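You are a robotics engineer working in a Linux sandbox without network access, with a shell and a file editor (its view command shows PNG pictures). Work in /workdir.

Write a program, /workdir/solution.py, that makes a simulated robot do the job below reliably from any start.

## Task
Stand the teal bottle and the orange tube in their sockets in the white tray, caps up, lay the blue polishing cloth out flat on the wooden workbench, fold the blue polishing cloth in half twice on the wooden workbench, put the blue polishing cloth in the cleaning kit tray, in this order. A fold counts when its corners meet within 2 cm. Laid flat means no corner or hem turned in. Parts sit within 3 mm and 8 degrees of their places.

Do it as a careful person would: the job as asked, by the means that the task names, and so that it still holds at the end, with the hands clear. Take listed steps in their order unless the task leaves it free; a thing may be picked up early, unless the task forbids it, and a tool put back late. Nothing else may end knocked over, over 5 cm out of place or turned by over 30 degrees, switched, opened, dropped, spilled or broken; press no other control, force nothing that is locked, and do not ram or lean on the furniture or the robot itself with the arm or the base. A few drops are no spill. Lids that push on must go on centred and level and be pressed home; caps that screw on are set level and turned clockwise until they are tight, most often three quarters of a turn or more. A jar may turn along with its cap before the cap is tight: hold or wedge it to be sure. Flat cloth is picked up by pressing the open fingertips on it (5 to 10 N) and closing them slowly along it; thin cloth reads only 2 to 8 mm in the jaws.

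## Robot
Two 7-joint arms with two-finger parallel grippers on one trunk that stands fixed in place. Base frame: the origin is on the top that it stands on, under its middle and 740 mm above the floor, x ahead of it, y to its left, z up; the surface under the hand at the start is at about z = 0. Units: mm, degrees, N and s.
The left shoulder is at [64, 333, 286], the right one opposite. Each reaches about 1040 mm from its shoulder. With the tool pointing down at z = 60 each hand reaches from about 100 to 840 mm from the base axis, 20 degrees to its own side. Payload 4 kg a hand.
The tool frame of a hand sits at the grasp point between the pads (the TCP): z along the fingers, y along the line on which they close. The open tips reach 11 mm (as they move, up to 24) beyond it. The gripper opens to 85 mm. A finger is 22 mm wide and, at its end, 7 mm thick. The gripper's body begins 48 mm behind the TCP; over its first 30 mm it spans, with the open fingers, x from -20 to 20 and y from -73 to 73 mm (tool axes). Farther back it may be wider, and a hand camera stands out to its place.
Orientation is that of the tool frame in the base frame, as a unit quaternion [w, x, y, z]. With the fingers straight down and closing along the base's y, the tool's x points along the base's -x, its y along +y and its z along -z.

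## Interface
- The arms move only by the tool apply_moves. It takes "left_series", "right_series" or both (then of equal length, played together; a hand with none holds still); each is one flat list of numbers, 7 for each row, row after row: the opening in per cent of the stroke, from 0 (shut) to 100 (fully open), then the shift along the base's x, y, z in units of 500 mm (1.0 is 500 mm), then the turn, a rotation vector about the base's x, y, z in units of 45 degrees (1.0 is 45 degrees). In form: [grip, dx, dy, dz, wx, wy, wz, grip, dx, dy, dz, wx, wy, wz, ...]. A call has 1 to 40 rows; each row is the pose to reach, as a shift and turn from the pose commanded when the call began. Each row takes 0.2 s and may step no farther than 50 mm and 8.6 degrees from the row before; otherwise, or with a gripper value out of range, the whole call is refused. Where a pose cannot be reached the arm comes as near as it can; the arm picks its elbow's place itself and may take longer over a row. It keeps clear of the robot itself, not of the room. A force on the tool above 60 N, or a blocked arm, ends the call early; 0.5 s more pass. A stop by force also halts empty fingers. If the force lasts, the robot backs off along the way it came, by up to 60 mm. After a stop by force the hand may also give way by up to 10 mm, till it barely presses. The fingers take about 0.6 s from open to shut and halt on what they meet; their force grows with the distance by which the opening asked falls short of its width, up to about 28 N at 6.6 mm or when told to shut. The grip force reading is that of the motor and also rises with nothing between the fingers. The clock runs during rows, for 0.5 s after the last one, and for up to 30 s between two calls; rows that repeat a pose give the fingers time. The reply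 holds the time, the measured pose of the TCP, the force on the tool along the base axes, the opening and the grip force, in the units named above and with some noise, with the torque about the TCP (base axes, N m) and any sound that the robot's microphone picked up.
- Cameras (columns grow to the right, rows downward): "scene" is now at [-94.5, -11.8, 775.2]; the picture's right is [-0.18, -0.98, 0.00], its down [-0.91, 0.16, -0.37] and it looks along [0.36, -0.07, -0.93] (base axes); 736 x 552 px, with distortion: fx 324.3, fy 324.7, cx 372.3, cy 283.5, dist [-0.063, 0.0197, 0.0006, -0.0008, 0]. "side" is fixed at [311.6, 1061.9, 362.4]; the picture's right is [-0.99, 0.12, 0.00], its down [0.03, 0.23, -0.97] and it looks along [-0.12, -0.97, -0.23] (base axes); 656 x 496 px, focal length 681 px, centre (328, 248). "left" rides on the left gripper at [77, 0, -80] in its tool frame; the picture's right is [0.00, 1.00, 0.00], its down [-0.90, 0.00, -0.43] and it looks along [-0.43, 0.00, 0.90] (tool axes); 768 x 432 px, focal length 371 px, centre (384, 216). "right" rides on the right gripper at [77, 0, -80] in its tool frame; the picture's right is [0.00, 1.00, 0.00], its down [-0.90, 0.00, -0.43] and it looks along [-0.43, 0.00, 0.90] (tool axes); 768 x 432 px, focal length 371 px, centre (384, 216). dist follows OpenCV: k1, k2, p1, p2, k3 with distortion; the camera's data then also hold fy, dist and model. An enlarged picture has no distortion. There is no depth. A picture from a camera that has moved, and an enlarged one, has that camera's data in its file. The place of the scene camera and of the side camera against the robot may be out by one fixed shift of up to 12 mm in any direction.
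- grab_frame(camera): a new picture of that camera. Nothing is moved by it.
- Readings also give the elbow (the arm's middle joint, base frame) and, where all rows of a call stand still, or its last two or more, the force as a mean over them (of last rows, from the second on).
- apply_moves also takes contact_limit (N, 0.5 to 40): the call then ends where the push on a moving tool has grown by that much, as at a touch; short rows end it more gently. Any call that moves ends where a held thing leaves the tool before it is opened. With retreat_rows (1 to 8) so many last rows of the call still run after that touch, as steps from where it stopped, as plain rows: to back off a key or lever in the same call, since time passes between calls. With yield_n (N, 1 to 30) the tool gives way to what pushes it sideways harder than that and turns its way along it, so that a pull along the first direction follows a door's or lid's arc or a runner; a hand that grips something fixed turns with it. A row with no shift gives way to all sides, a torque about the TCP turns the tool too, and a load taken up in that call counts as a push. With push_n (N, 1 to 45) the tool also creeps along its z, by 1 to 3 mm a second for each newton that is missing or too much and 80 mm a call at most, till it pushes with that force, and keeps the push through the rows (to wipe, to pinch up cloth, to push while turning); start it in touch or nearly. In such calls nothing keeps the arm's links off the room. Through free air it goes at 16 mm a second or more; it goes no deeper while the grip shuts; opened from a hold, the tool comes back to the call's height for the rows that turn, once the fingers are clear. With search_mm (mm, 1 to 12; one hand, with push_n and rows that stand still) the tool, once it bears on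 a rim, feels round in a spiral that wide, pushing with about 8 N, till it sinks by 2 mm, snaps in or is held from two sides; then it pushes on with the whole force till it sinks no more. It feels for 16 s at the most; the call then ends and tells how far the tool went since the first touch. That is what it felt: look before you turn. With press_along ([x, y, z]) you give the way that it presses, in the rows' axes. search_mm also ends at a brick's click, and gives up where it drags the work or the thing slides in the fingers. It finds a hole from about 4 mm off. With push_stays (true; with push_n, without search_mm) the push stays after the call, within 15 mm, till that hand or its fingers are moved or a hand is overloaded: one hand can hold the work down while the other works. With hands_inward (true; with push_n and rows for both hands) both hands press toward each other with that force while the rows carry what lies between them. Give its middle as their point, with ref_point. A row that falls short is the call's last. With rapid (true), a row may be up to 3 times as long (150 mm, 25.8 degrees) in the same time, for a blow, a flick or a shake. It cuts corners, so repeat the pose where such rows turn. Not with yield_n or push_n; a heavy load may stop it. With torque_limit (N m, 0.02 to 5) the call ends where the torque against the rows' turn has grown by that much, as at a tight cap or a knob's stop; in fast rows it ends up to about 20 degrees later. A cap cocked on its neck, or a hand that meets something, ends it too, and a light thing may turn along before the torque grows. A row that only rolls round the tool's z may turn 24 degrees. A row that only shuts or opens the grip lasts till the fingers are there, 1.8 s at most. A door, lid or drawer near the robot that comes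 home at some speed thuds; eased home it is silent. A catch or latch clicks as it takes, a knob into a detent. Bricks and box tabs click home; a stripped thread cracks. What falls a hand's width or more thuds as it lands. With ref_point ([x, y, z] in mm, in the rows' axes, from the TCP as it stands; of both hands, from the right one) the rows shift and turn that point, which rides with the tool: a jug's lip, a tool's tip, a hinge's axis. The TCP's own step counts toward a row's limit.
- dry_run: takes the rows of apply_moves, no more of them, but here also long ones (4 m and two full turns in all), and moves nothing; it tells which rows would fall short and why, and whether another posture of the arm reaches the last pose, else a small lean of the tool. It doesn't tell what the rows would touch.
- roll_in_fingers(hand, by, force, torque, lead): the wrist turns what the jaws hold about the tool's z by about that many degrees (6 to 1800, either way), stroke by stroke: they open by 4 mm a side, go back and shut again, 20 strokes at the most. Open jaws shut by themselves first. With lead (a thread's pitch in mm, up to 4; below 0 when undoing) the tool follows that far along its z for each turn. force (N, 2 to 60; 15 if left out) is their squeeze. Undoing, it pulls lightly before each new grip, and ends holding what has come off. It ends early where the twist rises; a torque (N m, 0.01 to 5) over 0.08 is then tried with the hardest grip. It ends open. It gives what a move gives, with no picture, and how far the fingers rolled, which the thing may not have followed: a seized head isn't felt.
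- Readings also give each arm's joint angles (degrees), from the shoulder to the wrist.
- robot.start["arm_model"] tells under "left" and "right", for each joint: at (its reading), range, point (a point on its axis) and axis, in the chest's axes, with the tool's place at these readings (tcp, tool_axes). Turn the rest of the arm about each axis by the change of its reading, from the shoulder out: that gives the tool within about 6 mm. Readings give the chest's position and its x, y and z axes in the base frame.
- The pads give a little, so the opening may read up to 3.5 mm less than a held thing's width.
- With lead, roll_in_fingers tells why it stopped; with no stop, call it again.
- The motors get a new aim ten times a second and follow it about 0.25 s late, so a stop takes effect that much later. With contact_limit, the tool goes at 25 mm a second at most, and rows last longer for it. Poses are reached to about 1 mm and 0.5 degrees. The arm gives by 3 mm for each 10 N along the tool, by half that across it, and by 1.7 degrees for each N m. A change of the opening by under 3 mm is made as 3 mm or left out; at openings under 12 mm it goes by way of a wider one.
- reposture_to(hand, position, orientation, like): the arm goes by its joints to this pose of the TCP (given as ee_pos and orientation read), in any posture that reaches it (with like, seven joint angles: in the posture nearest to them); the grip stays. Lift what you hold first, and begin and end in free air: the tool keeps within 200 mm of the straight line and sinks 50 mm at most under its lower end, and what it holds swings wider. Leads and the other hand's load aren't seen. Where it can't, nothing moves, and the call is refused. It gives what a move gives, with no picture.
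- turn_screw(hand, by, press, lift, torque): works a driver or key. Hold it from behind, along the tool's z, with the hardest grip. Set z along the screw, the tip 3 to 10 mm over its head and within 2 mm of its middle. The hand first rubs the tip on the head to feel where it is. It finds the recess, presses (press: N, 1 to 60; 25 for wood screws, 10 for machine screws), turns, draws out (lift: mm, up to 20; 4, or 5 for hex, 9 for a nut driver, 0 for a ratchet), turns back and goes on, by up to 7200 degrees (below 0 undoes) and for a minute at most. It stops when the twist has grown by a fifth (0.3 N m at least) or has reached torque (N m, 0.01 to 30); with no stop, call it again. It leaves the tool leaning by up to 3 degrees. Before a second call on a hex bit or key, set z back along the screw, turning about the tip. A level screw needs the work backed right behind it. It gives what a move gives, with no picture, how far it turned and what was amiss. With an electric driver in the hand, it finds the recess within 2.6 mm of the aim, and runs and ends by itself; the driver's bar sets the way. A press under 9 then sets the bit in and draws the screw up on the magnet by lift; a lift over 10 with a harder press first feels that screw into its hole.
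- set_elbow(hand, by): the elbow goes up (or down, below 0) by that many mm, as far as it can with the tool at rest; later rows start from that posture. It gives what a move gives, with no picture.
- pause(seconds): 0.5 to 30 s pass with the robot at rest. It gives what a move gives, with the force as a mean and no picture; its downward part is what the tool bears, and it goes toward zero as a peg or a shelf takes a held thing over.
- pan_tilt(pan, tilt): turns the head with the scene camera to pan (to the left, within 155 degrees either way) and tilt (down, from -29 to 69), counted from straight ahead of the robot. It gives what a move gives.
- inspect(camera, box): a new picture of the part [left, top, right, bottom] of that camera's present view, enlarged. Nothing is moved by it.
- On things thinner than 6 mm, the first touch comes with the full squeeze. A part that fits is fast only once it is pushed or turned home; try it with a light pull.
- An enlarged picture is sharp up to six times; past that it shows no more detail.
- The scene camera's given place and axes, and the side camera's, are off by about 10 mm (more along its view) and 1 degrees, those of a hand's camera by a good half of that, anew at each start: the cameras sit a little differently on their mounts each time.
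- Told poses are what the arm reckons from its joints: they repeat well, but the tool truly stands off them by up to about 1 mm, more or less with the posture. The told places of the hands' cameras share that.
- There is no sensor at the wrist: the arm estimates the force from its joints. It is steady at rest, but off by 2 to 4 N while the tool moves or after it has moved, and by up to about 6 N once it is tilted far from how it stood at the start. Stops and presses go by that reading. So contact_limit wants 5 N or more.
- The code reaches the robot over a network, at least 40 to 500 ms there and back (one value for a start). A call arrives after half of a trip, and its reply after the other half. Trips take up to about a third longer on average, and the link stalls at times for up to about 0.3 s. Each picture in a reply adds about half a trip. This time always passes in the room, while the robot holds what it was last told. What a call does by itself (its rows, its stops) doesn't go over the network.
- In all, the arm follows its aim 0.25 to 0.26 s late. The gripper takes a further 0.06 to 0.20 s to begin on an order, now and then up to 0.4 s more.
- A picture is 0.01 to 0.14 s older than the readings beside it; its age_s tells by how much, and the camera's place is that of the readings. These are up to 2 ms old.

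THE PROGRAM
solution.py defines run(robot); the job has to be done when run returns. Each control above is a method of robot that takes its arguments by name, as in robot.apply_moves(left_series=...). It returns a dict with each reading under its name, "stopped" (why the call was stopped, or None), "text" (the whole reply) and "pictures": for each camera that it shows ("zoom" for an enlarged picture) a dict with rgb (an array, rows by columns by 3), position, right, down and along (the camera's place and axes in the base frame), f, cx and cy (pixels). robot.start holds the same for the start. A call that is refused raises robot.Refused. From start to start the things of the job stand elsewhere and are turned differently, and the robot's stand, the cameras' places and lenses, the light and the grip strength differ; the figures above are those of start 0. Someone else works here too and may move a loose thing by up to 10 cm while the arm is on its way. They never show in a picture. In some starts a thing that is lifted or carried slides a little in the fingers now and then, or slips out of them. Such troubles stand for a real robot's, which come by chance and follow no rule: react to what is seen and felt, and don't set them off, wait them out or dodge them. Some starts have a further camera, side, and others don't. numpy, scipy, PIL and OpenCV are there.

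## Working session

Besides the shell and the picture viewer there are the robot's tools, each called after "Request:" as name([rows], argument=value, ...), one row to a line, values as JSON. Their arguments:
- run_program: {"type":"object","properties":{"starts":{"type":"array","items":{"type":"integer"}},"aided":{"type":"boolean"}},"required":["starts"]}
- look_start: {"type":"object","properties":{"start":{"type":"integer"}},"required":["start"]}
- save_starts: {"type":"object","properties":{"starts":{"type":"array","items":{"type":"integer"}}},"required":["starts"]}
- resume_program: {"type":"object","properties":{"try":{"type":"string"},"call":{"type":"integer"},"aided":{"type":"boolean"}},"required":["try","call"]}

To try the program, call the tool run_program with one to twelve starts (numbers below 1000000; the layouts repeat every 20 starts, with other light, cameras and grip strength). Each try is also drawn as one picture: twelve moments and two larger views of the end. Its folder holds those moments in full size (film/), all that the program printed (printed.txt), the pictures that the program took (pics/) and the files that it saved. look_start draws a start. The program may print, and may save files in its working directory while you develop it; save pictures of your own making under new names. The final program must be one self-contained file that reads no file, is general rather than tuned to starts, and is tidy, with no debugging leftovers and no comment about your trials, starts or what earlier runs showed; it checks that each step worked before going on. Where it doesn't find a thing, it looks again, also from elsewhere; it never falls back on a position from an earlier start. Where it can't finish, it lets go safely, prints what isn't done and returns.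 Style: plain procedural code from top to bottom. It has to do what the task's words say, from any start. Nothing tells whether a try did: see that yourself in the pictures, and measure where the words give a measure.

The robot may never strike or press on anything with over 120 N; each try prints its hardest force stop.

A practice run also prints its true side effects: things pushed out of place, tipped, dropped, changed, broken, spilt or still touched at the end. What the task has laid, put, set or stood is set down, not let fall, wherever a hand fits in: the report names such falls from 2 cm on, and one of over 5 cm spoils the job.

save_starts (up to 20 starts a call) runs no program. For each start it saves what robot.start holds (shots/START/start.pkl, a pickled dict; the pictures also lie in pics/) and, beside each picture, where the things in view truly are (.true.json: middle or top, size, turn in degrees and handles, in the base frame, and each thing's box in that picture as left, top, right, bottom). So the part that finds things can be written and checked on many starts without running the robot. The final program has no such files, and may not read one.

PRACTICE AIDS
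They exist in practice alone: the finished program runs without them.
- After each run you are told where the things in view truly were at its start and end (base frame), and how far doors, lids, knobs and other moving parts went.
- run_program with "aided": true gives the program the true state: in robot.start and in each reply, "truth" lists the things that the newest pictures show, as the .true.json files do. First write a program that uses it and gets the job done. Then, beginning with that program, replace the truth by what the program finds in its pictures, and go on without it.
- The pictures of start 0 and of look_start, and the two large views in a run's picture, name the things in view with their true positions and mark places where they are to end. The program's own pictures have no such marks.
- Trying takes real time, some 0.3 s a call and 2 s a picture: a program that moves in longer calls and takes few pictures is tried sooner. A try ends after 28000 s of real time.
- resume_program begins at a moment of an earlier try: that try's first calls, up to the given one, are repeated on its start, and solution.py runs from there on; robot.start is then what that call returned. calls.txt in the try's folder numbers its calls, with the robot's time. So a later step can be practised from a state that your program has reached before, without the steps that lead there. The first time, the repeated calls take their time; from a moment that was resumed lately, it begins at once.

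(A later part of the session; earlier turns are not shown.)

View /workdir/runs/046_start117/film.png

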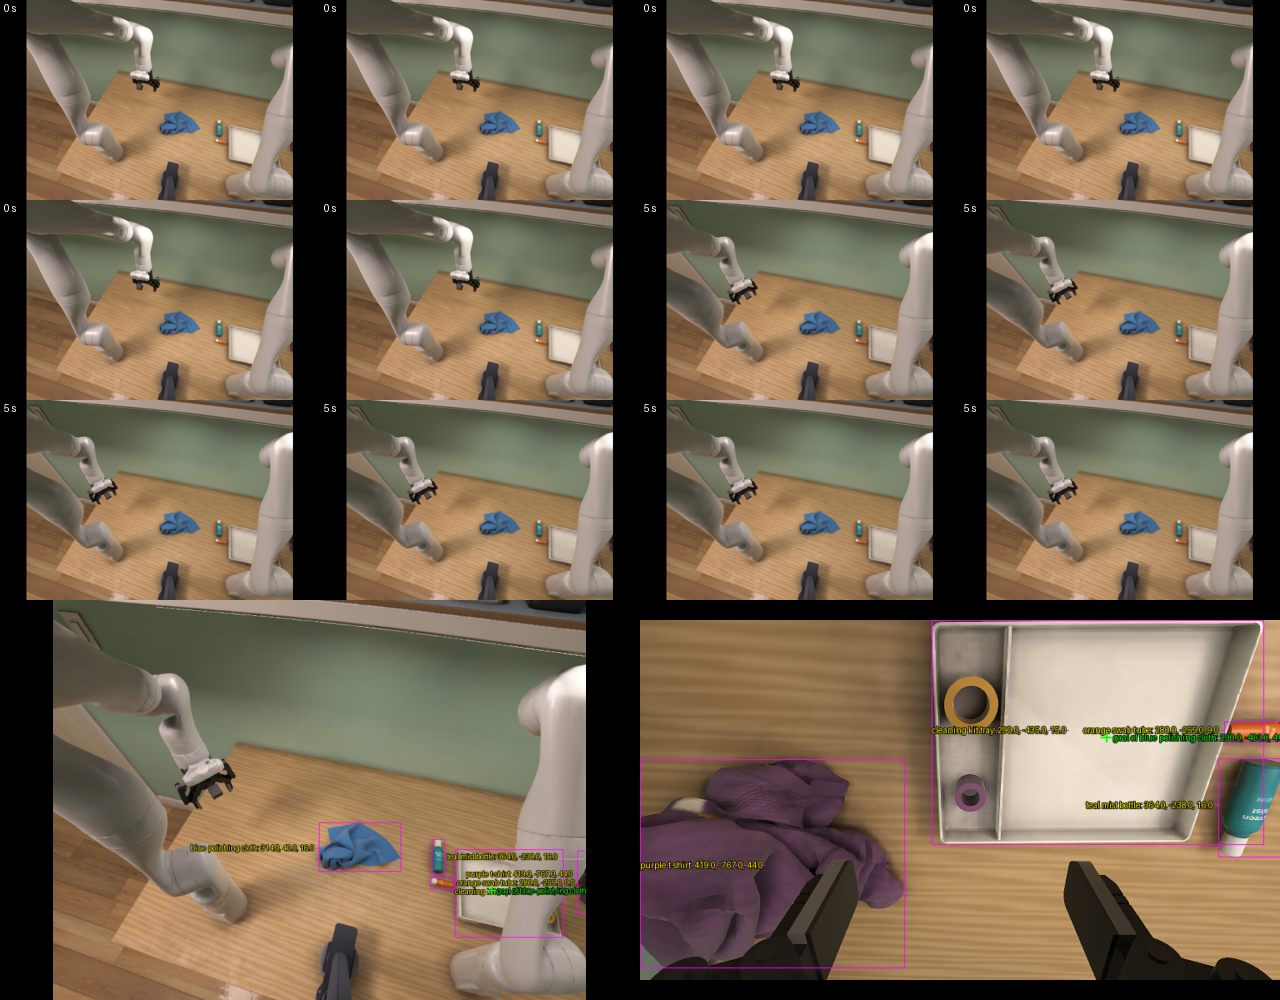

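```bash
cd /workdir; wc -l src/*.py; cat src/a_base.py
```

```text
  425 src/a_base.py
  239 src/b_sight.py
  246 src/c_parts.py
  436 src/d_cloth.py
   78 src/dbg.py
   72 src/e_job.py
 1496 total
import re

import cv2
import numpy as np
from scipy.optimize import least_squares
from scipy.spatial.transform import Rotation

UP = np.array([0.0, 0.0, 1.0])
AHEAD = np.array([1.0, 0.0])
LEFT = np.array([0.0, 1.0])
DOWN = np.diag([-1.0, 1.0, -1.0])
HANDS = ("left", "right")
SIDE = {"left": 1.0, "right": -1.0}
STROKE = 85.0
CEILING = 555.0          # joint centres stay this low, under the wall shelf
WALL_MARGIN = 75.0       # and this far from the wall behind the bench
CLEAR = 175.0            # a hand this high passes over everything on the bench
WRIST_EASE = 97.5        # bent further, the wrist makes the elbow give way
SLACK = 1.5              # of an arm's margins, so much may be used up in need
LEFT_REACH = -336.0      # the left hand can begin a stroke this far to the right
FLOOR = 4.0              # height of the tray's floor
CLOTH = 290.0            # side of the square cloth
PARTS = {"teal": "bottle", "orange": "tube"}
SHAPES = ["crumpled", "flat", "half", "quarters"]
CLOTH_STEPS = ["lay the cloth out flat", "fold the cloth in half", "fold it in half again", "put it in the tray"]

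UPRIGHT = np.array([-105.0, 15.0, -68.0, 125.0, 16.0, 55.0, 133.0])
READY = np.array([-89.0, 65.0, -121.0, 127.0, 52.0, 97.0, 133.0])
CAMERA = np.array([77.0, 0.0, -80.0])
WRIST = 310.0            # from the TCP back to the wrist's middle
PLAIN = 2.2              # a ring's edges stand out from the rest of the picture by this much

WOOD = np.array([0.667, 0.529, 0.392], np.float32)
COLOURS = {              # hue range, saturation range and least value, once the bench is made WOOD
    "teal": ((150, 198), (0.25, 1), 0.12),
    "orange": ((5, 32), (0.63, 1), 0.3),
    "blue": ((199, 250), (0.12, 1), 0.08),
    "white": ((0, 360), (0, 0.24), 0.42),
    "wood": ((15, 50), (0.27, 0.62), 0.3),
    "bright": ((0, 360), (0.27, 1), 0.08),
}

state = {}


class Trouble(Exception):
    """A step that cannot be carried on."""


class Slip(Trouble):
    """What the fingers held has left them."""


# ---------------------------------------------------------------- geometry

def unit(v):
    v = np.asarray(v, float)
    return v / max(np.linalg.norm(v), 1e-9)


def turn(vector):
    return Rotation.from_rotvec(np.asarray(vector, float), degrees=True).as_matrix()


def turn_between(r0, r1):
    return Rotation.from_matrix(r1 @ r0.T).as_rotvec(degrees=True)


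def heading(v):
    return np.degrees(np.arctan2(v[1], v[0]))


def toward(angle):
    return np.array([np.cos(np.radians(angle)), np.sin(np.radians(angle))])


def wrap(angle, period=360.0):
    return (angle + period / 2) % period - period / 2


def at(xy, z):
    return np.array([xy[0], xy[1], z], float)


def attitude(yaw, lean=0.0):
    """Fingers down with the camera looking toward yaw; lean swings the tips that way."""
    return turn([0, 0, yaw]) @ turn([0, -lean, 0]) @ DOWN


def tip_reach(gap):
    """How far the fingertips stand beyond the TCP at this opening."""
    return np.sqrt(57.0 ** 2 - (gap / 2 - 6.0) ** 2) - 32.8


# -------------------------------------------------------------------- arms

def call(name, **arguments):
    try:
        reply = getattr(state["robot"], name)(**arguments)
    except state["robot"].Refused as refusal:
        raise Trouble(f"the robot refused a move: {refusal}")
    if "left_ee_pos" in reply:
        state["now"] = reply
    return reply


def pose(hand):
    w, x, y, z = state["now"][hand + "_orientation"]
    return np.array(state["now"][hand + "_ee_pos"], float), Rotation.from_quat([x, y, z, w]).as_matrix()


def joints(hand):
    return np.array(state["now"][hand + "_joint angles"], float)


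def gap(hand):
    return state["now"][hand + "_finger_gap"]


def forward(hand, q):
    """Tool place, tool axes, joint points and joint axes for these joint angles."""
    model = state["model"][hand]
    r, t = np.eye(3), state["chest"].copy()
    points, axes = [], []
    for p, a, change in zip(np.array(model["point"]), np.array(model["axis"]), np.asarray(q) - model["at"]):
        points.append(r @ p + t)
        axes.append(r @ a)
        step = cv2.Rodrigues(a * np.radians(change))[0]
        t = t + r @ (p - step @ p)
        r = r @ step
    return r @ model["tcp"] + t, r @ np.array(model["tool_axes"]).T, np.array(points), np.array(axes)


def jacobian_of(hand, q):
    p, r, points, axes = forward(hand, q)
    return p, r, np.vstack([np.cross(axes, p - points).T / 1000, axes.T])


def follow(hand, q, goal, relief=0.8):
    """The posture in which the arm reaches a nearby pose: with the least motion, and easing a sharply bent wrist."""
    for _ in range(2):
        p, r, jacobian = jacobian_of(hand, q)
        error = np.r_[(goal[0] - p) / 1000, cv2.Rodrigues(goal[1] @ r.T)[0].ravel()]
        inverse = jacobian.T @ np.linalg.inv(jacobian @ jacobian.T + 1e-5 * np.eye(6))
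        ease = relief * (np.clip(q[5], -WRIST_EASE, WRIST_EASE) - q[5])
        q = q + np.degrees(inverse @ error) + (np.eye(7) - inverse @ jacobian)[:, 5] * ease
    return q


def elbow_height(hand, q):
    return forward(hand, q)[2][3, 2]


def swung(hand, q, rise):
    """The posture after the elbow has gone up by that much with the tool at rest."""
    goal, height = forward(hand, q)[:2], elbow_height(hand, q) + rise
    for _ in range(12):
        free = np.linalg.svd(jacobian_of(hand, q)[2])[2][-1]
        missing, slope = height - elbow_height(hand, q), elbow_height(hand, q + free) - elbow_height(hand, q)
        if abs(missing) < 3 or abs(slope) < 0.2:
            break
        q = follow(hand, q + free * np.clip(missing / slope, -12, 12), goal, 0.0)
    return q


def room(hand, q, level=CEILING):
    """A posture's margin, in about degrees, to joint stops, shelf, wall and bench; less if the elbow rose from level."""
    limits = np.array(state["model"][hand]["range"])
    points = forward(hand, q)[2]
    ceiling = CEILING - 0.3 * max(0.0, points[3, 2] - level)
    margins = [(q - limits[:, 0]).min() - 3, (limits[:, 1] - q).min() - 3, (points[3, 2] - 180) / 4, -15 - q[2]]
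    for x, _, z in points[[3, 5]]:
        margins += [(ceiling - z) / 4, (state["wall"] - WALL_MARGIN - x) / 4]
    return min(margins)


def rooms_along(hand, q, poses, least):
    """The arm's margin at each of these poses, as far as it stays above the least."""
    level, rooms = elbow_height(hand, q), []
    for goal in poses:
        q = follow(hand, q, goal)
        rooms.append(room(hand, q, level))
        if rooms[-1] < least:
            return rooms[:-1]
    return rooms


def best_elbow(hand, q, poses):
    """The elbow shift after which the arm gets farthest along these poses, and how many of them it then reaches."""
    best = (0, 0)
    for slack in (0.0, SLACK):
        least = min(-slack, room(hand, q) - 0.5)
        for rise in (0, -50, 50, -100, 100, -150, 150):
            posture = swung(hand, q, rise)
            count = len(rooms_along(hand, posture, poses, least)) if room(hand, posture) >= least else 0
            if count == len(poses):
                return rise, count
            if count > best[1]:
                best = (rise, count)
        if best[1]:
            break
    return best


def best_posture(hand, route):
    """The posture for a route's first pose that leaves the arm the most room along the rest, or None."""
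    q = READY
    for goal in steps({hand: forward(hand, q)[:2]}, {hand: route[:1]}, 300.0)[hand]:
        q = follow(hand, q, goal, 0.0)
    poses = steps({hand: route[0]}, {hand: route}, 220.0)[hand]
    best = (-SLACK, None)
    for way in (1, -1):
        posture, free = q, way * np.linalg.svd(jacobian_of(hand, q)[2])[2][-1]
        for _ in range(16):
            ahead = np.linalg.svd(jacobian_of(hand, posture)[2])[2][-1]
            free = ahead * np.sign(ahead @ free)
            posture = wrap(follow(hand, posture + 8 * free, route[0], 0.0))
            if room(hand, posture) > best[0] and np.linalg.norm(forward(hand, posture)[0] - route[0][0]) < 2:
                rooms = rooms_along(hand, posture, poses, best[0])
                if len(rooms) == len(poses):
                    best = (min(room(hand, posture), *rooms), posture)
    return best[1]


def steps(starts, routes, speed):
    """Cuts the legs (place, axes, opening) of each hand's route into rows of equal count."""
    rows = {hand: [] for hand in routes}
    last = dict(starts)
    for i in range(len(next(iter(routes.values())))):
        count = 1
        for hand, route in routes.items():
            (p0, r0), (p1, r1) = last[hand][:2], route[i][:2]
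            count = max(count, np.linalg.norm(p1 - p0) / (speed * 0.2), np.linalg.norm(turn_between(r0, r1)) / 8.0)
        count = int(np.ceil(count))
        for hand, route in routes.items():
            (p0, r0), (p1, r1, opening) = last[hand][:2], route[i]
            spin = turn_between(r0, r1)
            for share in np.arange(1, count + 1) / count:
                rows[hand].append((p0 + share * (p1 - p0), turn(share * spin) @ r0, opening))
            last[hand] = route[i]
    return rows


def play(rows, **options):
    """Sends rows of (place, axes, opening in mm) for one or both hands. True if a touch ended them."""
    base = {hand: pose(hand) for hand in rows}
    first = steps(base, {hand: rows[hand][:1] for hand in rows}, 240.0)
    rows = {hand: first[hand] + rows[hand][1:] for hand in rows}
    while any(rows.values()):
        count = 40
        for hand in rows:
            turns = [np.linalg.norm(turn_between(base[hand][1], row[1])) for row in rows[hand]]
            count = min(count, next((i for i, angle in enumerate(turns) if angle > 120), len(turns)))
        series = {}
        for hand in rows:
            flat = []
            for p, r, opening in rows[hand][:count]:
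                flat += [np.clip(100 * opening / STROKE, 0, 100), *((p - base[hand][0]) / 500),
                         *(turn_between(base[hand][1], r) / 45)]
            series[hand + "_series"] = [float(v) for v in flat]
            base[hand], state["opening"][hand] = (p, r), opening
        stopped = call("apply_moves", **series, **options)["stopped"]
        trace(state["now"], list(rows), base) #DBG
        if stopped and "left the tool" in stopped:
            row = re.search(r"row (\d+)", stopped)
            if row is None or any(state["opening"][hand] == 0 for hand in rows):
                raise Slip(stopped)
            # Open fingers lose nothing when cloth that clung to them drops off.
            print('  clung', stopped) #DBG
            return play({hand: rows[hand][int(row[1]):] or rows[hand][-1:] for hand in rows}, **options)
        if stopped:
            if not {"contact_limit", "search_mm"} & set(options):
                raise Trouble(stopped)
            return True
        rows = {hand: rows[hand][count:] for hand in rows}
    return False


def leg(hand, p, r=None, opening=None):
    return (np.asarray(p, float), pose(hand)[1] if r is None else r,
            state["opening"][hand] if opening is None else opening)


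def travel(routes, speed=220.0, **options):
    """Takes one or both hands along their legs, moving an elbow where it would be in the way."""
    rows = steps({hand: pose(hand) for hand in routes}, routes, speed)
    while any(rows.values()):
        count = min(len(poses) for poses in rows.values())
        for hand in rows:
            rise, reached = best_elbow(hand, joints(hand), rows[hand])
            if rise:
                print('  elbow', hand, rise, reached, len(rows[hand])) #DBG
                call("set_elbow", hand=hand, by=float(rise))
                least = min(-SLACK, room(hand, joints(hand)) - 0.5)
                reached = len(rooms_along(hand, joints(hand), rows[hand][:reached], least))
            count = min(count, reached)
        if count == 0:
            raise Trouble("an arm has no way to its next pose")
        if play({hand: rows[hand][:count] for hand in rows}, **options):
            return True
        if any(np.linalg.norm(pose(hand)[0] - rows[hand][count - 1][0]) > 25 for hand in rows):
            raise Trouble("an arm fell short of its pose")
        rows = {hand: rows[hand][count:] for hand in rows}
    return False


def move(hand, p, r=None, opening=None, speed=220.0, **options):
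    return travel({hand: [leg(hand, p, r, opening)]}, speed, **options)


def raised(step):
    """The leg at a height that clears everything on the bench."""
    return (at(step[0], max(step[0][2], CLEAR)), *step[1:])


def swing(goals, then=None):
    """Takes hands over the bench to their goals: straight if the arm has room, also for the legs then, else by its joints."""
    routes, then = {}, then or {}
    for hand in sorted(goals, reverse=True):
        here, goal = leg(hand, *pose(hand)), goals[hand]
        far = np.linalg.norm((goal[0] - here[0])[:2]) > 180
        route = [raised(here), raised(goal), goal] if far else [goal]
        poses = steps({hand: here}, {hand: route + then.get(hand, [])}, 220.0)[hand]
        if len(rooms_along(hand, joints(hand), poses, 1.0)) < len(poses):
            posture = best_posture(hand, [raised(goal), goal] + then.get(hand, []))
            if posture is None:
                raise Trouble("an arm has no posture for its next pose")
            if here[0][2] < CLEAR - 20:
                travel({hand: [raised(here)]})
            reposture(hand, posture)
            route = [goal]
        routes[hand] = route
    count = max(len(route) for route in routes.values())
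    travel({hand: (route + route[-1:] * count)[:count] for hand, route in routes.items()})


def set_fingers(hands, opening):
    play({hand: [(*pose(hand), opening)] for hand in hands})


def reposture(hand, q):
    p, r, _, _ = forward(hand, q)
    x, y, z, w = Rotation.from_matrix(r).as_quat()
    reply = call("reposture_to", hand=hand, position=p.tolist(), orientation=[w, x, y, z], like=[float(v) for v in q])
    print('  reposture', I(q), 'got', I(joints(hand))) #DBG
    trace(reply, [hand]) #DBG
    if reply["stopped"]:
        raise (Slip if "left the tool" in reply["stopped"] else Trouble)(reply["stopped"])


def lower_elbows():
    """Draws both hands out from under the shelf and swings the elbows out and down."""
    starts = {hand: pose(hand) for hand in HANDS}

    def wrist_roll(hand, route):
        q = joints(hand)
        for row in steps(starts, {hand: route}, 200.0)[hand]:
            q = follow(hand, q, row)
        return abs(q[6])

    routes = {}
    for hand in HANDS:
        options = [[(np.array([230.0, SIDE[hand] * 520, 200.0]), attitude(SIDE[hand] * yaw), STROKE)]
                   for yaw in (0, 40, 80)]
        routes[hand] = min(options, key=lambda route: wrist_roll(hand, route))
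    play(steps(starts, routes, 200.0))
    for hand in HANDS:
        for posture, rise in ((UPRIGHT, 100.0), (READY, -200.0)):
            try:
                reposture(hand, posture)
            except Trouble:
                print('refused', hand, rise) #DBG
                call("set_elbow", hand=hand, by=rise)
                reposture(hand, posture)


def tipped(r, way, angle):
    """The attitude with the wrist tipped toward that way."""
    return turn(np.cross(UP, at(way, 0)) * angle) @ r


def tip_leg(hand, tip, r, opening=None):
    """A leg given by the place of the fingertips."""
    opening = state["opening"][hand] if opening is None else opening
    return leg(hand, np.asarray(tip, float) - r[:, 2] * tip_reach(opening), r, opening)


def tip_of(hand):
    p, r = pose(hand)
    return p + r[:, 2] * tip_reach(gap(hand))


def holding(hand):
    return state["opening"][hand] == 0 and gap(hand) > 1.0


def upright(hand):
    """The hand's attitude with the fingers straight down."""
    return attitude(heading(pose(hand)[1][:, 1]) - 90)


def withdraw():
    """Lowers what the hands still hold, lets go of it and takes them up from the bench."""
    for hand in HANDS:
        try:
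            if holding(hand) and tip_of(hand)[2] > 45:
                travel({hand: [tip_leg(hand, at(tip_of(hand), 30), upright(hand))]}, 100.0, contact_limit=8)
        except Trouble as trouble:
            print(f"The {hand} hand could not go down: {trouble}")
    for hand in HANDS:
        try:
            set_fingers([hand], min(STROKE, gap(hand) + 25))
        except Trouble as trouble:
            print(f"The {hand} hand could not open: {trouble}")
    for hand in HANDS:
        p = pose(hand)[0]
        crowded = hand == "left" and np.linalg.norm((p - pose("right")[0])[:2]) < 200
        clear = at(p[:2] + 220 * crowded * LEFT, 190)
        for r in (pose(hand)[1], upright(hand)) if p[2] < 170 or crowded else ():
            try:
                route = [leg(hand, at(p, max(p[2], 110)), r), leg(hand, clear, r), leg(hand, clear, upright(hand))]
                travel({hand: route}, 150.0)
                break
            except Trouble as trouble:
                print(f"The {hand} hand could not rise: {trouble}")
```

```bash
cd /workdir; cat src/c_parts.py src/e_job.py
```

```text
# ----------------------------------------------------------- bottle and tube

def see_part(view, colour, radius=12.0):
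    """The middle, radius and length of a lying part's coloured body, and the way to its white cap if that shows."""
    rgb, cells = overhead(view, view["position"] + 250 * view["axes"][:, 2], 400, radius, 1.0)
    found = patches(morph(morph(coloured(rgb, colour), cv2.MORPH_OPEN, 3), cv2.MORPH_CLOSE, 7), 350)
    found = [rectangle(cells[patch]) for patch in found]
    found = [box for box in found if 12 < box[3] < 55 and 1.7 * box[3] < box[2] < 135]
    if not found:
        return None
    middle, axis, _, width = found[0]
    for _ in range(2):
        rgb, cells = overhead(view, middle, 90, width / 2, 0.4)
        found = patches(morph(morph(coloured(rgb, colour), cv2.MORPH_OPEN, 5), cv2.MORPH_CLOSE, 17), 500)
        if not found:
            return None
        body = cells[hull(found[0])]
        middle, axis, length, width = rectangle(body)
    axis = np.linalg.svd(body - body.mean(0), full_matrices=False)[2][0]
    along, across = (cells - middle) @ axis, np.abs((cells - middle) @ [-axis[1], axis[0]])
    white = coloured(rgb, "white")
    caps = []
    for end in (1, -1):
        strip = (end * along > length / 2 + 1) & (end * along < length / 2 + 9)
        caps.append(white[strip & (across < 5)].mean()
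                    - white[strip & (across > width / 2 + 3) & (across < width / 2 + 9)].mean())
    axis = axis if caps[0] > caps[1] else -axis
    floor = FLOOR if clear_of_tray(middle[None]) < 0 else 0.0
    return dict(colour=colour, middle=middle, axis=axis, radius=width / 2, length=length, floor=floor, capped=max(caps) > 0.3)


def find_part(colour):
    """Looks for the lying part, and again from close above until two looks agree."""
    def see(view):
        seen = {name: see_part(view, name) for name in PARTS}
        state["lying"].update({name: part["middle"] for name, part in seen.items() if part})
        return seen[colour]

    part = search(see, state["tray"]["middle"] + 160 * state["tray"]["axis"] + 40 * AHEAD)
    for attempt in range(5):
        if part is None:
            break
        close = see_part(view_from(at(part["middle"], 0), -20 * attempt, -25, 260), colour)
        print('  part', close) #DBG
        if close and np.linalg.norm(close["middle"] - part["middle"]) < 25 and abs(close["axis"] @ part["axis"]) > 0.9:
            return close
        part = close or search(see, part["middle"])
    return None


def grip_on(part, lean, turned=0):
    """A grip across the lying part's body: high up if it leans, with the camera on the cap's side unless turned."""
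    radius, height = part["radius"], max(40.0, 0.62 * part["length"]) if lean else part["length"] / 2
    spot = at(part["middle"] + (height - part["length"] / 2) * part["axis"], part["floor"] + radius)
    r = attitude(heading(-part["axis"]) + turned, lean)
    beyond = tip_reach(2 * radius) - (radius - 1.5 - 11 * np.sin(np.radians(abs(lean)))) / np.cos(np.radians(lean))
    return dict(part, lean=lean, turned=turned, beyond=beyond, height=height, lying=(spot - beyond * r[:, 2], r))


def within_reach(p, r):
    down = (p, r, 0)
    return best_posture("right", [raised(down), down, raised(down)]) is not None


def any_grip(part):
    """A grip on the lying part that the arm can reach, or None."""
    grips = (grip_on(part, lean, turned) for lean in (0, 20, -20) for turned in (0, 180))
    return next((grip for grip in grips if within_reach(*grip["lying"])), None)


def still_there(part):
    """Whether the right camera shows the part's colour where it is thought to lie, and not beside it."""
    across = np.array([-part["axis"][1], part["axis"][0]])
    along = part["middle"] + np.outer(np.linspace(-0.35, 0.2, 20) * part["length"], part["axis"])
    view, shares = look(), []
    for aside in (part["radius"] - 3, part["radius"] + 6):
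        lines = [[at(xy + side * aside * across, part["floor"] + part["radius"]) for xy in along] for side in (1, -1)]
        shares.append(coloured(redraw(view, np.array(lines)), part["colour"]).mean(1))
    print('  there', np.round(shares, 2).tolist()) #DBG
    return shares[0].mean() > 0.3 and shares[1].max() < 0.3


def lower_to(p, r):
    """Goes gently to a pose. False if something firm is in the way."""
    for _ in range(3):
        if not move("right", p, r, contact_limit=7) or np.linalg.norm(pose("right")[0] - p) < 2:
            return True
        if call("pause", seconds=0.5)["right_contact_force"][2] > 6:
            break
    return False


def cramped(part):
    """Whether a wall of the tray stands where the fingers would go down beside the part."""
    across = (part["radius"] + 24) * toward(heading(part["axis"]) + 90)
    spots = np.array([part["middle"] + side * across + end * part["axis"] for side in (1, -1) for end in (-10, 25)])
    if part["floor"]:
        return np.abs(in_tray_axes(spots - compartment())).max() > 98
    return clear_of_tray(spots) < 0


def roll_part(part):
    """Rolls the part out toward the open under a fingertip."""
    across, top = toward(heading(part["axis"]) + 90), part["floor"] + 2 * part["radius"]
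    goal = compartment() + 35 * AHEAD if part["floor"] else spare_place(part)["middle"]
    way = across * np.sign(across @ (goal - part["middle"]))
    outward = unit(part["middle"] - forward("right", READY)[2][1, :2])
    for tilt in (0, 10, 20, 30):
        r = tipped(attitude(wrap(heading(across) + 60, 180) - 60), outward, tilt)
        touch = tip_leg("right", at(part["middle"] - 8 * way, top + 3 + tilt / 5), r, 0)
        if within_reach(*touch[:2]):
            break
    swing({"right": leg("right", touch[0] + 35 * UP, r, 0)}, {"right": [touch]})
    lower_to(*touch[:2])
    p = pose("right")[0]
    play({"right": [(p + at(ahead * way, 0), r, 0) for ahead in (0, 0, 0, 0, 6, 12, 18, 24, 30, 35, 35)]},
         push_n=5, press_along=[0, 0, -1])
    travel({"right": [raised(leg("right", pose("right")[0]))]})


def grip_mark(colour):
    """For each row of the right camera's picture, whether the part's colour shows between the fingers."""
    strip = look()["rgb"][:, 372:397]
    return coloured(strip / np.maximum(strip.max(2, keepdims=True), 0.05), colour).mean(1) > 0.5


def check_grip(grip):
    """Makes sure that the part still sits in the fingers as it was taken; if it has slid, it is laid down."""
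    if not holding("right"):
        raise Slip("the part slipped out of the fingers")
    mark, edge = grip_mark(grip["colour"]), grip["edge"]
    print('  mark', edge, mark[150:].argmax() + 150, mark[edge:edge + 18].mean(), mark[max(0, edge - 18):edge + 1].mean()) #DBG
    if edge and (mark[edge:edge + 18].mean() < 0.25 or mark[edge - 18:edge].mean() > 0.6):
        lay_aside(grip)
        raise Trouble("the part slid in the fingers")


def pick_part(grip):
    """Takes up the lying part and notes where its cap begins in the picture."""
    (p, r), width = grip["lying"], 2 * grip["radius"]
    down = (p, r, width + 18)
    swing({"right": (p + UP * (width + 14), r, width + 18)}, {"right": [down, raised(down)]})
    if not still_there(grip):
        raise Trouble("the part has been moved")
    if not lower_to(p, r):
        withdraw()
        roll_part(grip)
        raise Trouble("the fingers met something on their way down")
    set_fingers(["right"], 0)
    if abs(gap("right") - width + 1) > 4.5:
        raise Trouble("the fingers did not close on the part")
    grip["edge"] = int(grip_mark(grip["colour"]).argmax())
    travel({"right": [leg("right", p + 25 * UP), raised(leg("right", p))]}, 150.0)


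def spare_place(part):
    """The part as it would lie beside the tray, clear of the other part, where it is easy to take up."""
    def free_space(place):
        return min([115.0] + [np.linalg.norm(place - xy) for name, xy in state["lying"].items() if name != part["colour"]])

    beside = state["tray"]["middle"] + 185 * state["tray"]["axis"]
    return dict(part, middle=max(beside - 20 * AHEAD, beside + 115 * AHEAD, key=free_space), axis=AHEAD, floor=0.0)


def lay_aside(grip):
    """Lays the held part down beside the tray and lets go of it."""
    p, r = grip_on(spare_place(grip), grip["lean"], grip["turned"])["lying"]
    if not within_reach(p, r):
        p, r = grip_on(dict(spare_place(grip), axis=grip["axis"]), grip["lean"], grip["turned"])["lying"]
    travel({"right": [raised(leg("right", pose("right")[0]))]})
    swing({"right": leg("right", p + 45 * UP, r)})
    lower_to(p, r)
    set_fingers(["right"], 2 * grip["radius"] + 18)
    travel({"right": [raised(leg("right", p))]})


def upright_pose(grip, foot):
    """The hand's pose that stands the held part with its foot at that place, reaching in over the tray's end."""
    r = attitude(heading(state["tray"]["axis"]) - 195, grip["lean"] - 90)
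    return foot + UP * grip["height"] - grip["beyond"] * r[:, 2], r


def seat_part(grip, socket):
    """Carries the held part over its socket, turns it upright and lowers it in, or else lays it down again."""
    seated, r = upright_pose(grip, at(socket, FLOOR))
    over = leg("right", *upright_pose(grip, socket + 12 * UP))
    check_grip(grip)
    swing({"right": raised(over)}, {"right": [leg("right", seated, r)]})
    travel({"right": [over]})
    check_grip(grip)
    lower_to(seated - 3 * UP, r)
    if pose("right")[0][2] > seated[2] + 6:
        play({"right": [(*pose("right"), 0)] * 2}, push_n=10, search_mm=7, press_along=[0, 0, -1])
        print('searched', state['now']['text'][-300:]) #DBG
    print('left', np.round(pose("right")[0] - seated, 1)) #DBG
    if pose("right")[0][2] > seated[2] + 13:
        lay_aside(grip)
        raise Trouble("the part did not go into its socket")
    set_fingers(["right"], 2 * grip["radius"] + 18)
    back = leg("right", pose("right")[0] - 45 * r[:, 2] + UP * 10)
    travel({"right": [back, raised(back)]})


def stands(view, colour):
    """Whether the picture shows the part upright in its socket: its colour above the ring, and its white cap."""
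    part, socket = state["parts"][colour], state["sockets"][colour]
    round_it = socket[:2] + part["radius"] * toward(np.arange(0, 360, 20)).T
    body = project(view, [at(xy, z) for xy in round_it for z in (socket[2] + 4, part["length"])])
    cap = project(view, [at((xy + 2 * socket[:2]) / 3, part["length"] + 14) for xy in round_it])
    shares = []
    for pixels, name in ((body, colour), (cap, "white")):
        area = cv2.fillConvexPoly(np.zeros(view["rgb"].shape[:2], np.uint8), cv2.convexHull(pixels.astype(np.int32)), 1)
        shares.append(coloured(view["rgb"], name)[area > 0].sum() / max(1, area.sum()))
    print('stands', colour, np.round(shares, 2)) #DBG
    return shares[0] > 0.15 and shares[1] > 0.4


def stand_part(colour):
    """Stands one part in its socket, beginning anew after a miss or a slip."""
    for _ in range(16):
        try:
            part = find_part(colour)
            if part is None:
                break
            state["parts"][colour], grip = part, grip_on(part, 20)
            ready = part["capped"] and not part["floor"] and within_reach(*grip["lying"])
            grip = grip if ready else any_grip(part)
            if grip is None or cramped(part):
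                roll_part(part)
            elif not ready:
                pick_part(grip)
                lay_aside(grip)
            else:
                pick_part(grip)
                seat_part(grip, state["sockets"][colour])
                if stands(locate_tray(), colour):
                    return
        except Trouble as trouble:
            print(f"Standing the {colour} part: {trouble}")
            withdraw()
            if "socket" in str(trouble):
                locate_tray()
    if colour not in state["parts"] or not stands(locate_tray(), colour):
        raise Trouble(f"the {colour} part does not stand in its socket")




# ----------------------------------------------------------------- the job

def settle_cloth():
    """Whether the cloth lies folded within the tray's large compartment; it is slid off a wall that it rides up."""
    for tries_left in (2, 1, 0):
        outline = see_cloth(view_from(at(compartment(), 0), -90, -25, 300), 8)
        if outline is None:
            break
        print('reach %d' % np.abs(in_tray_axes(outline - compartment())).max()) #DBG
        if np.abs(in_tray_axes(outline - compartment())).max() < 102:
            return shape_of(outline) == "quarters"
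        shift = compartment() - rectangle(outline)[0]
        if not tries_left or np.linalg.norm(shift) > 80:
            break
        slide_in(shift)
    return False


def do_cloth():
    """Takes the cloth on from shape to shape; from the start again where a step has not given its shape."""
    actions = [spread, fold_once, fold_again, put_away]
    place, strokes = np.array([380.0, work_middle()]), 0
    for _ in range(12):
        outline = overview(place)
        if clear_of_tray(outline) < 10:
            break
        seen = SHAPES.index(shape_of(outline))
        if _: dbg_report(SHAPES[min(state["stage"] + 1, 3)], False) #DBG
        stage = state["stage"] = seen if seen <= state["stage"] + 1 else 0
        action = actions[stage]
        if action is put_away:
            state["rucked"] = rucked(outline)
            if state["rucked"] and strokes < 3:
                action, strokes = stroke_out, strokes + 1
        try:
            place = action(outline)
        except Trouble as trouble:
            print(f"While trying to {CLOTH_STEPS[stage]}: {trouble}")
            withdraw()
            place = rectangle(outline)[0]
        if action is put_away and settle_cloth():
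            state["stage"] += 1
            return
    raise Trouble("the cloth is not lying folded in the tray")


def run(robot):
    start = robot.start
    state.clear()
    state.update(robot=robot, now=start, model=start["arm_model"], chest=np.array(start["chest position"], float),
                 opening=dict.fromkeys(HANDS, STROKE), mount=np.zeros(6), wall=715.0, parts={}, lying={},
                 stage=0, rucked=False)
    as_view(start["pictures"]["right"])
    standing = []
    try:
        lower_elbows()
        survey_tray()
        for colour in PARTS:
            stand_part(colour)
            standing.append(colour)
        do_cloth()
        dbg_finish() #DBG
        view = locate_tray()
        standing = [colour for colour in PARTS if stands(view, colour)]
    except Trouble as trouble:
        print(f"Stopping here: {trouble}")
        withdraw()
    undone = [f"stand the {colour} {name} in its socket" for colour, name in PARTS.items() if colour not in standing]
    undone += ["turn out a layer of the folded cloth"] * int(state["rucked"]) + CLOTH_STEPS[state["stage"]:]
    print("Not done: " + "; ".join(undone) if undone else "The job is done.")
```

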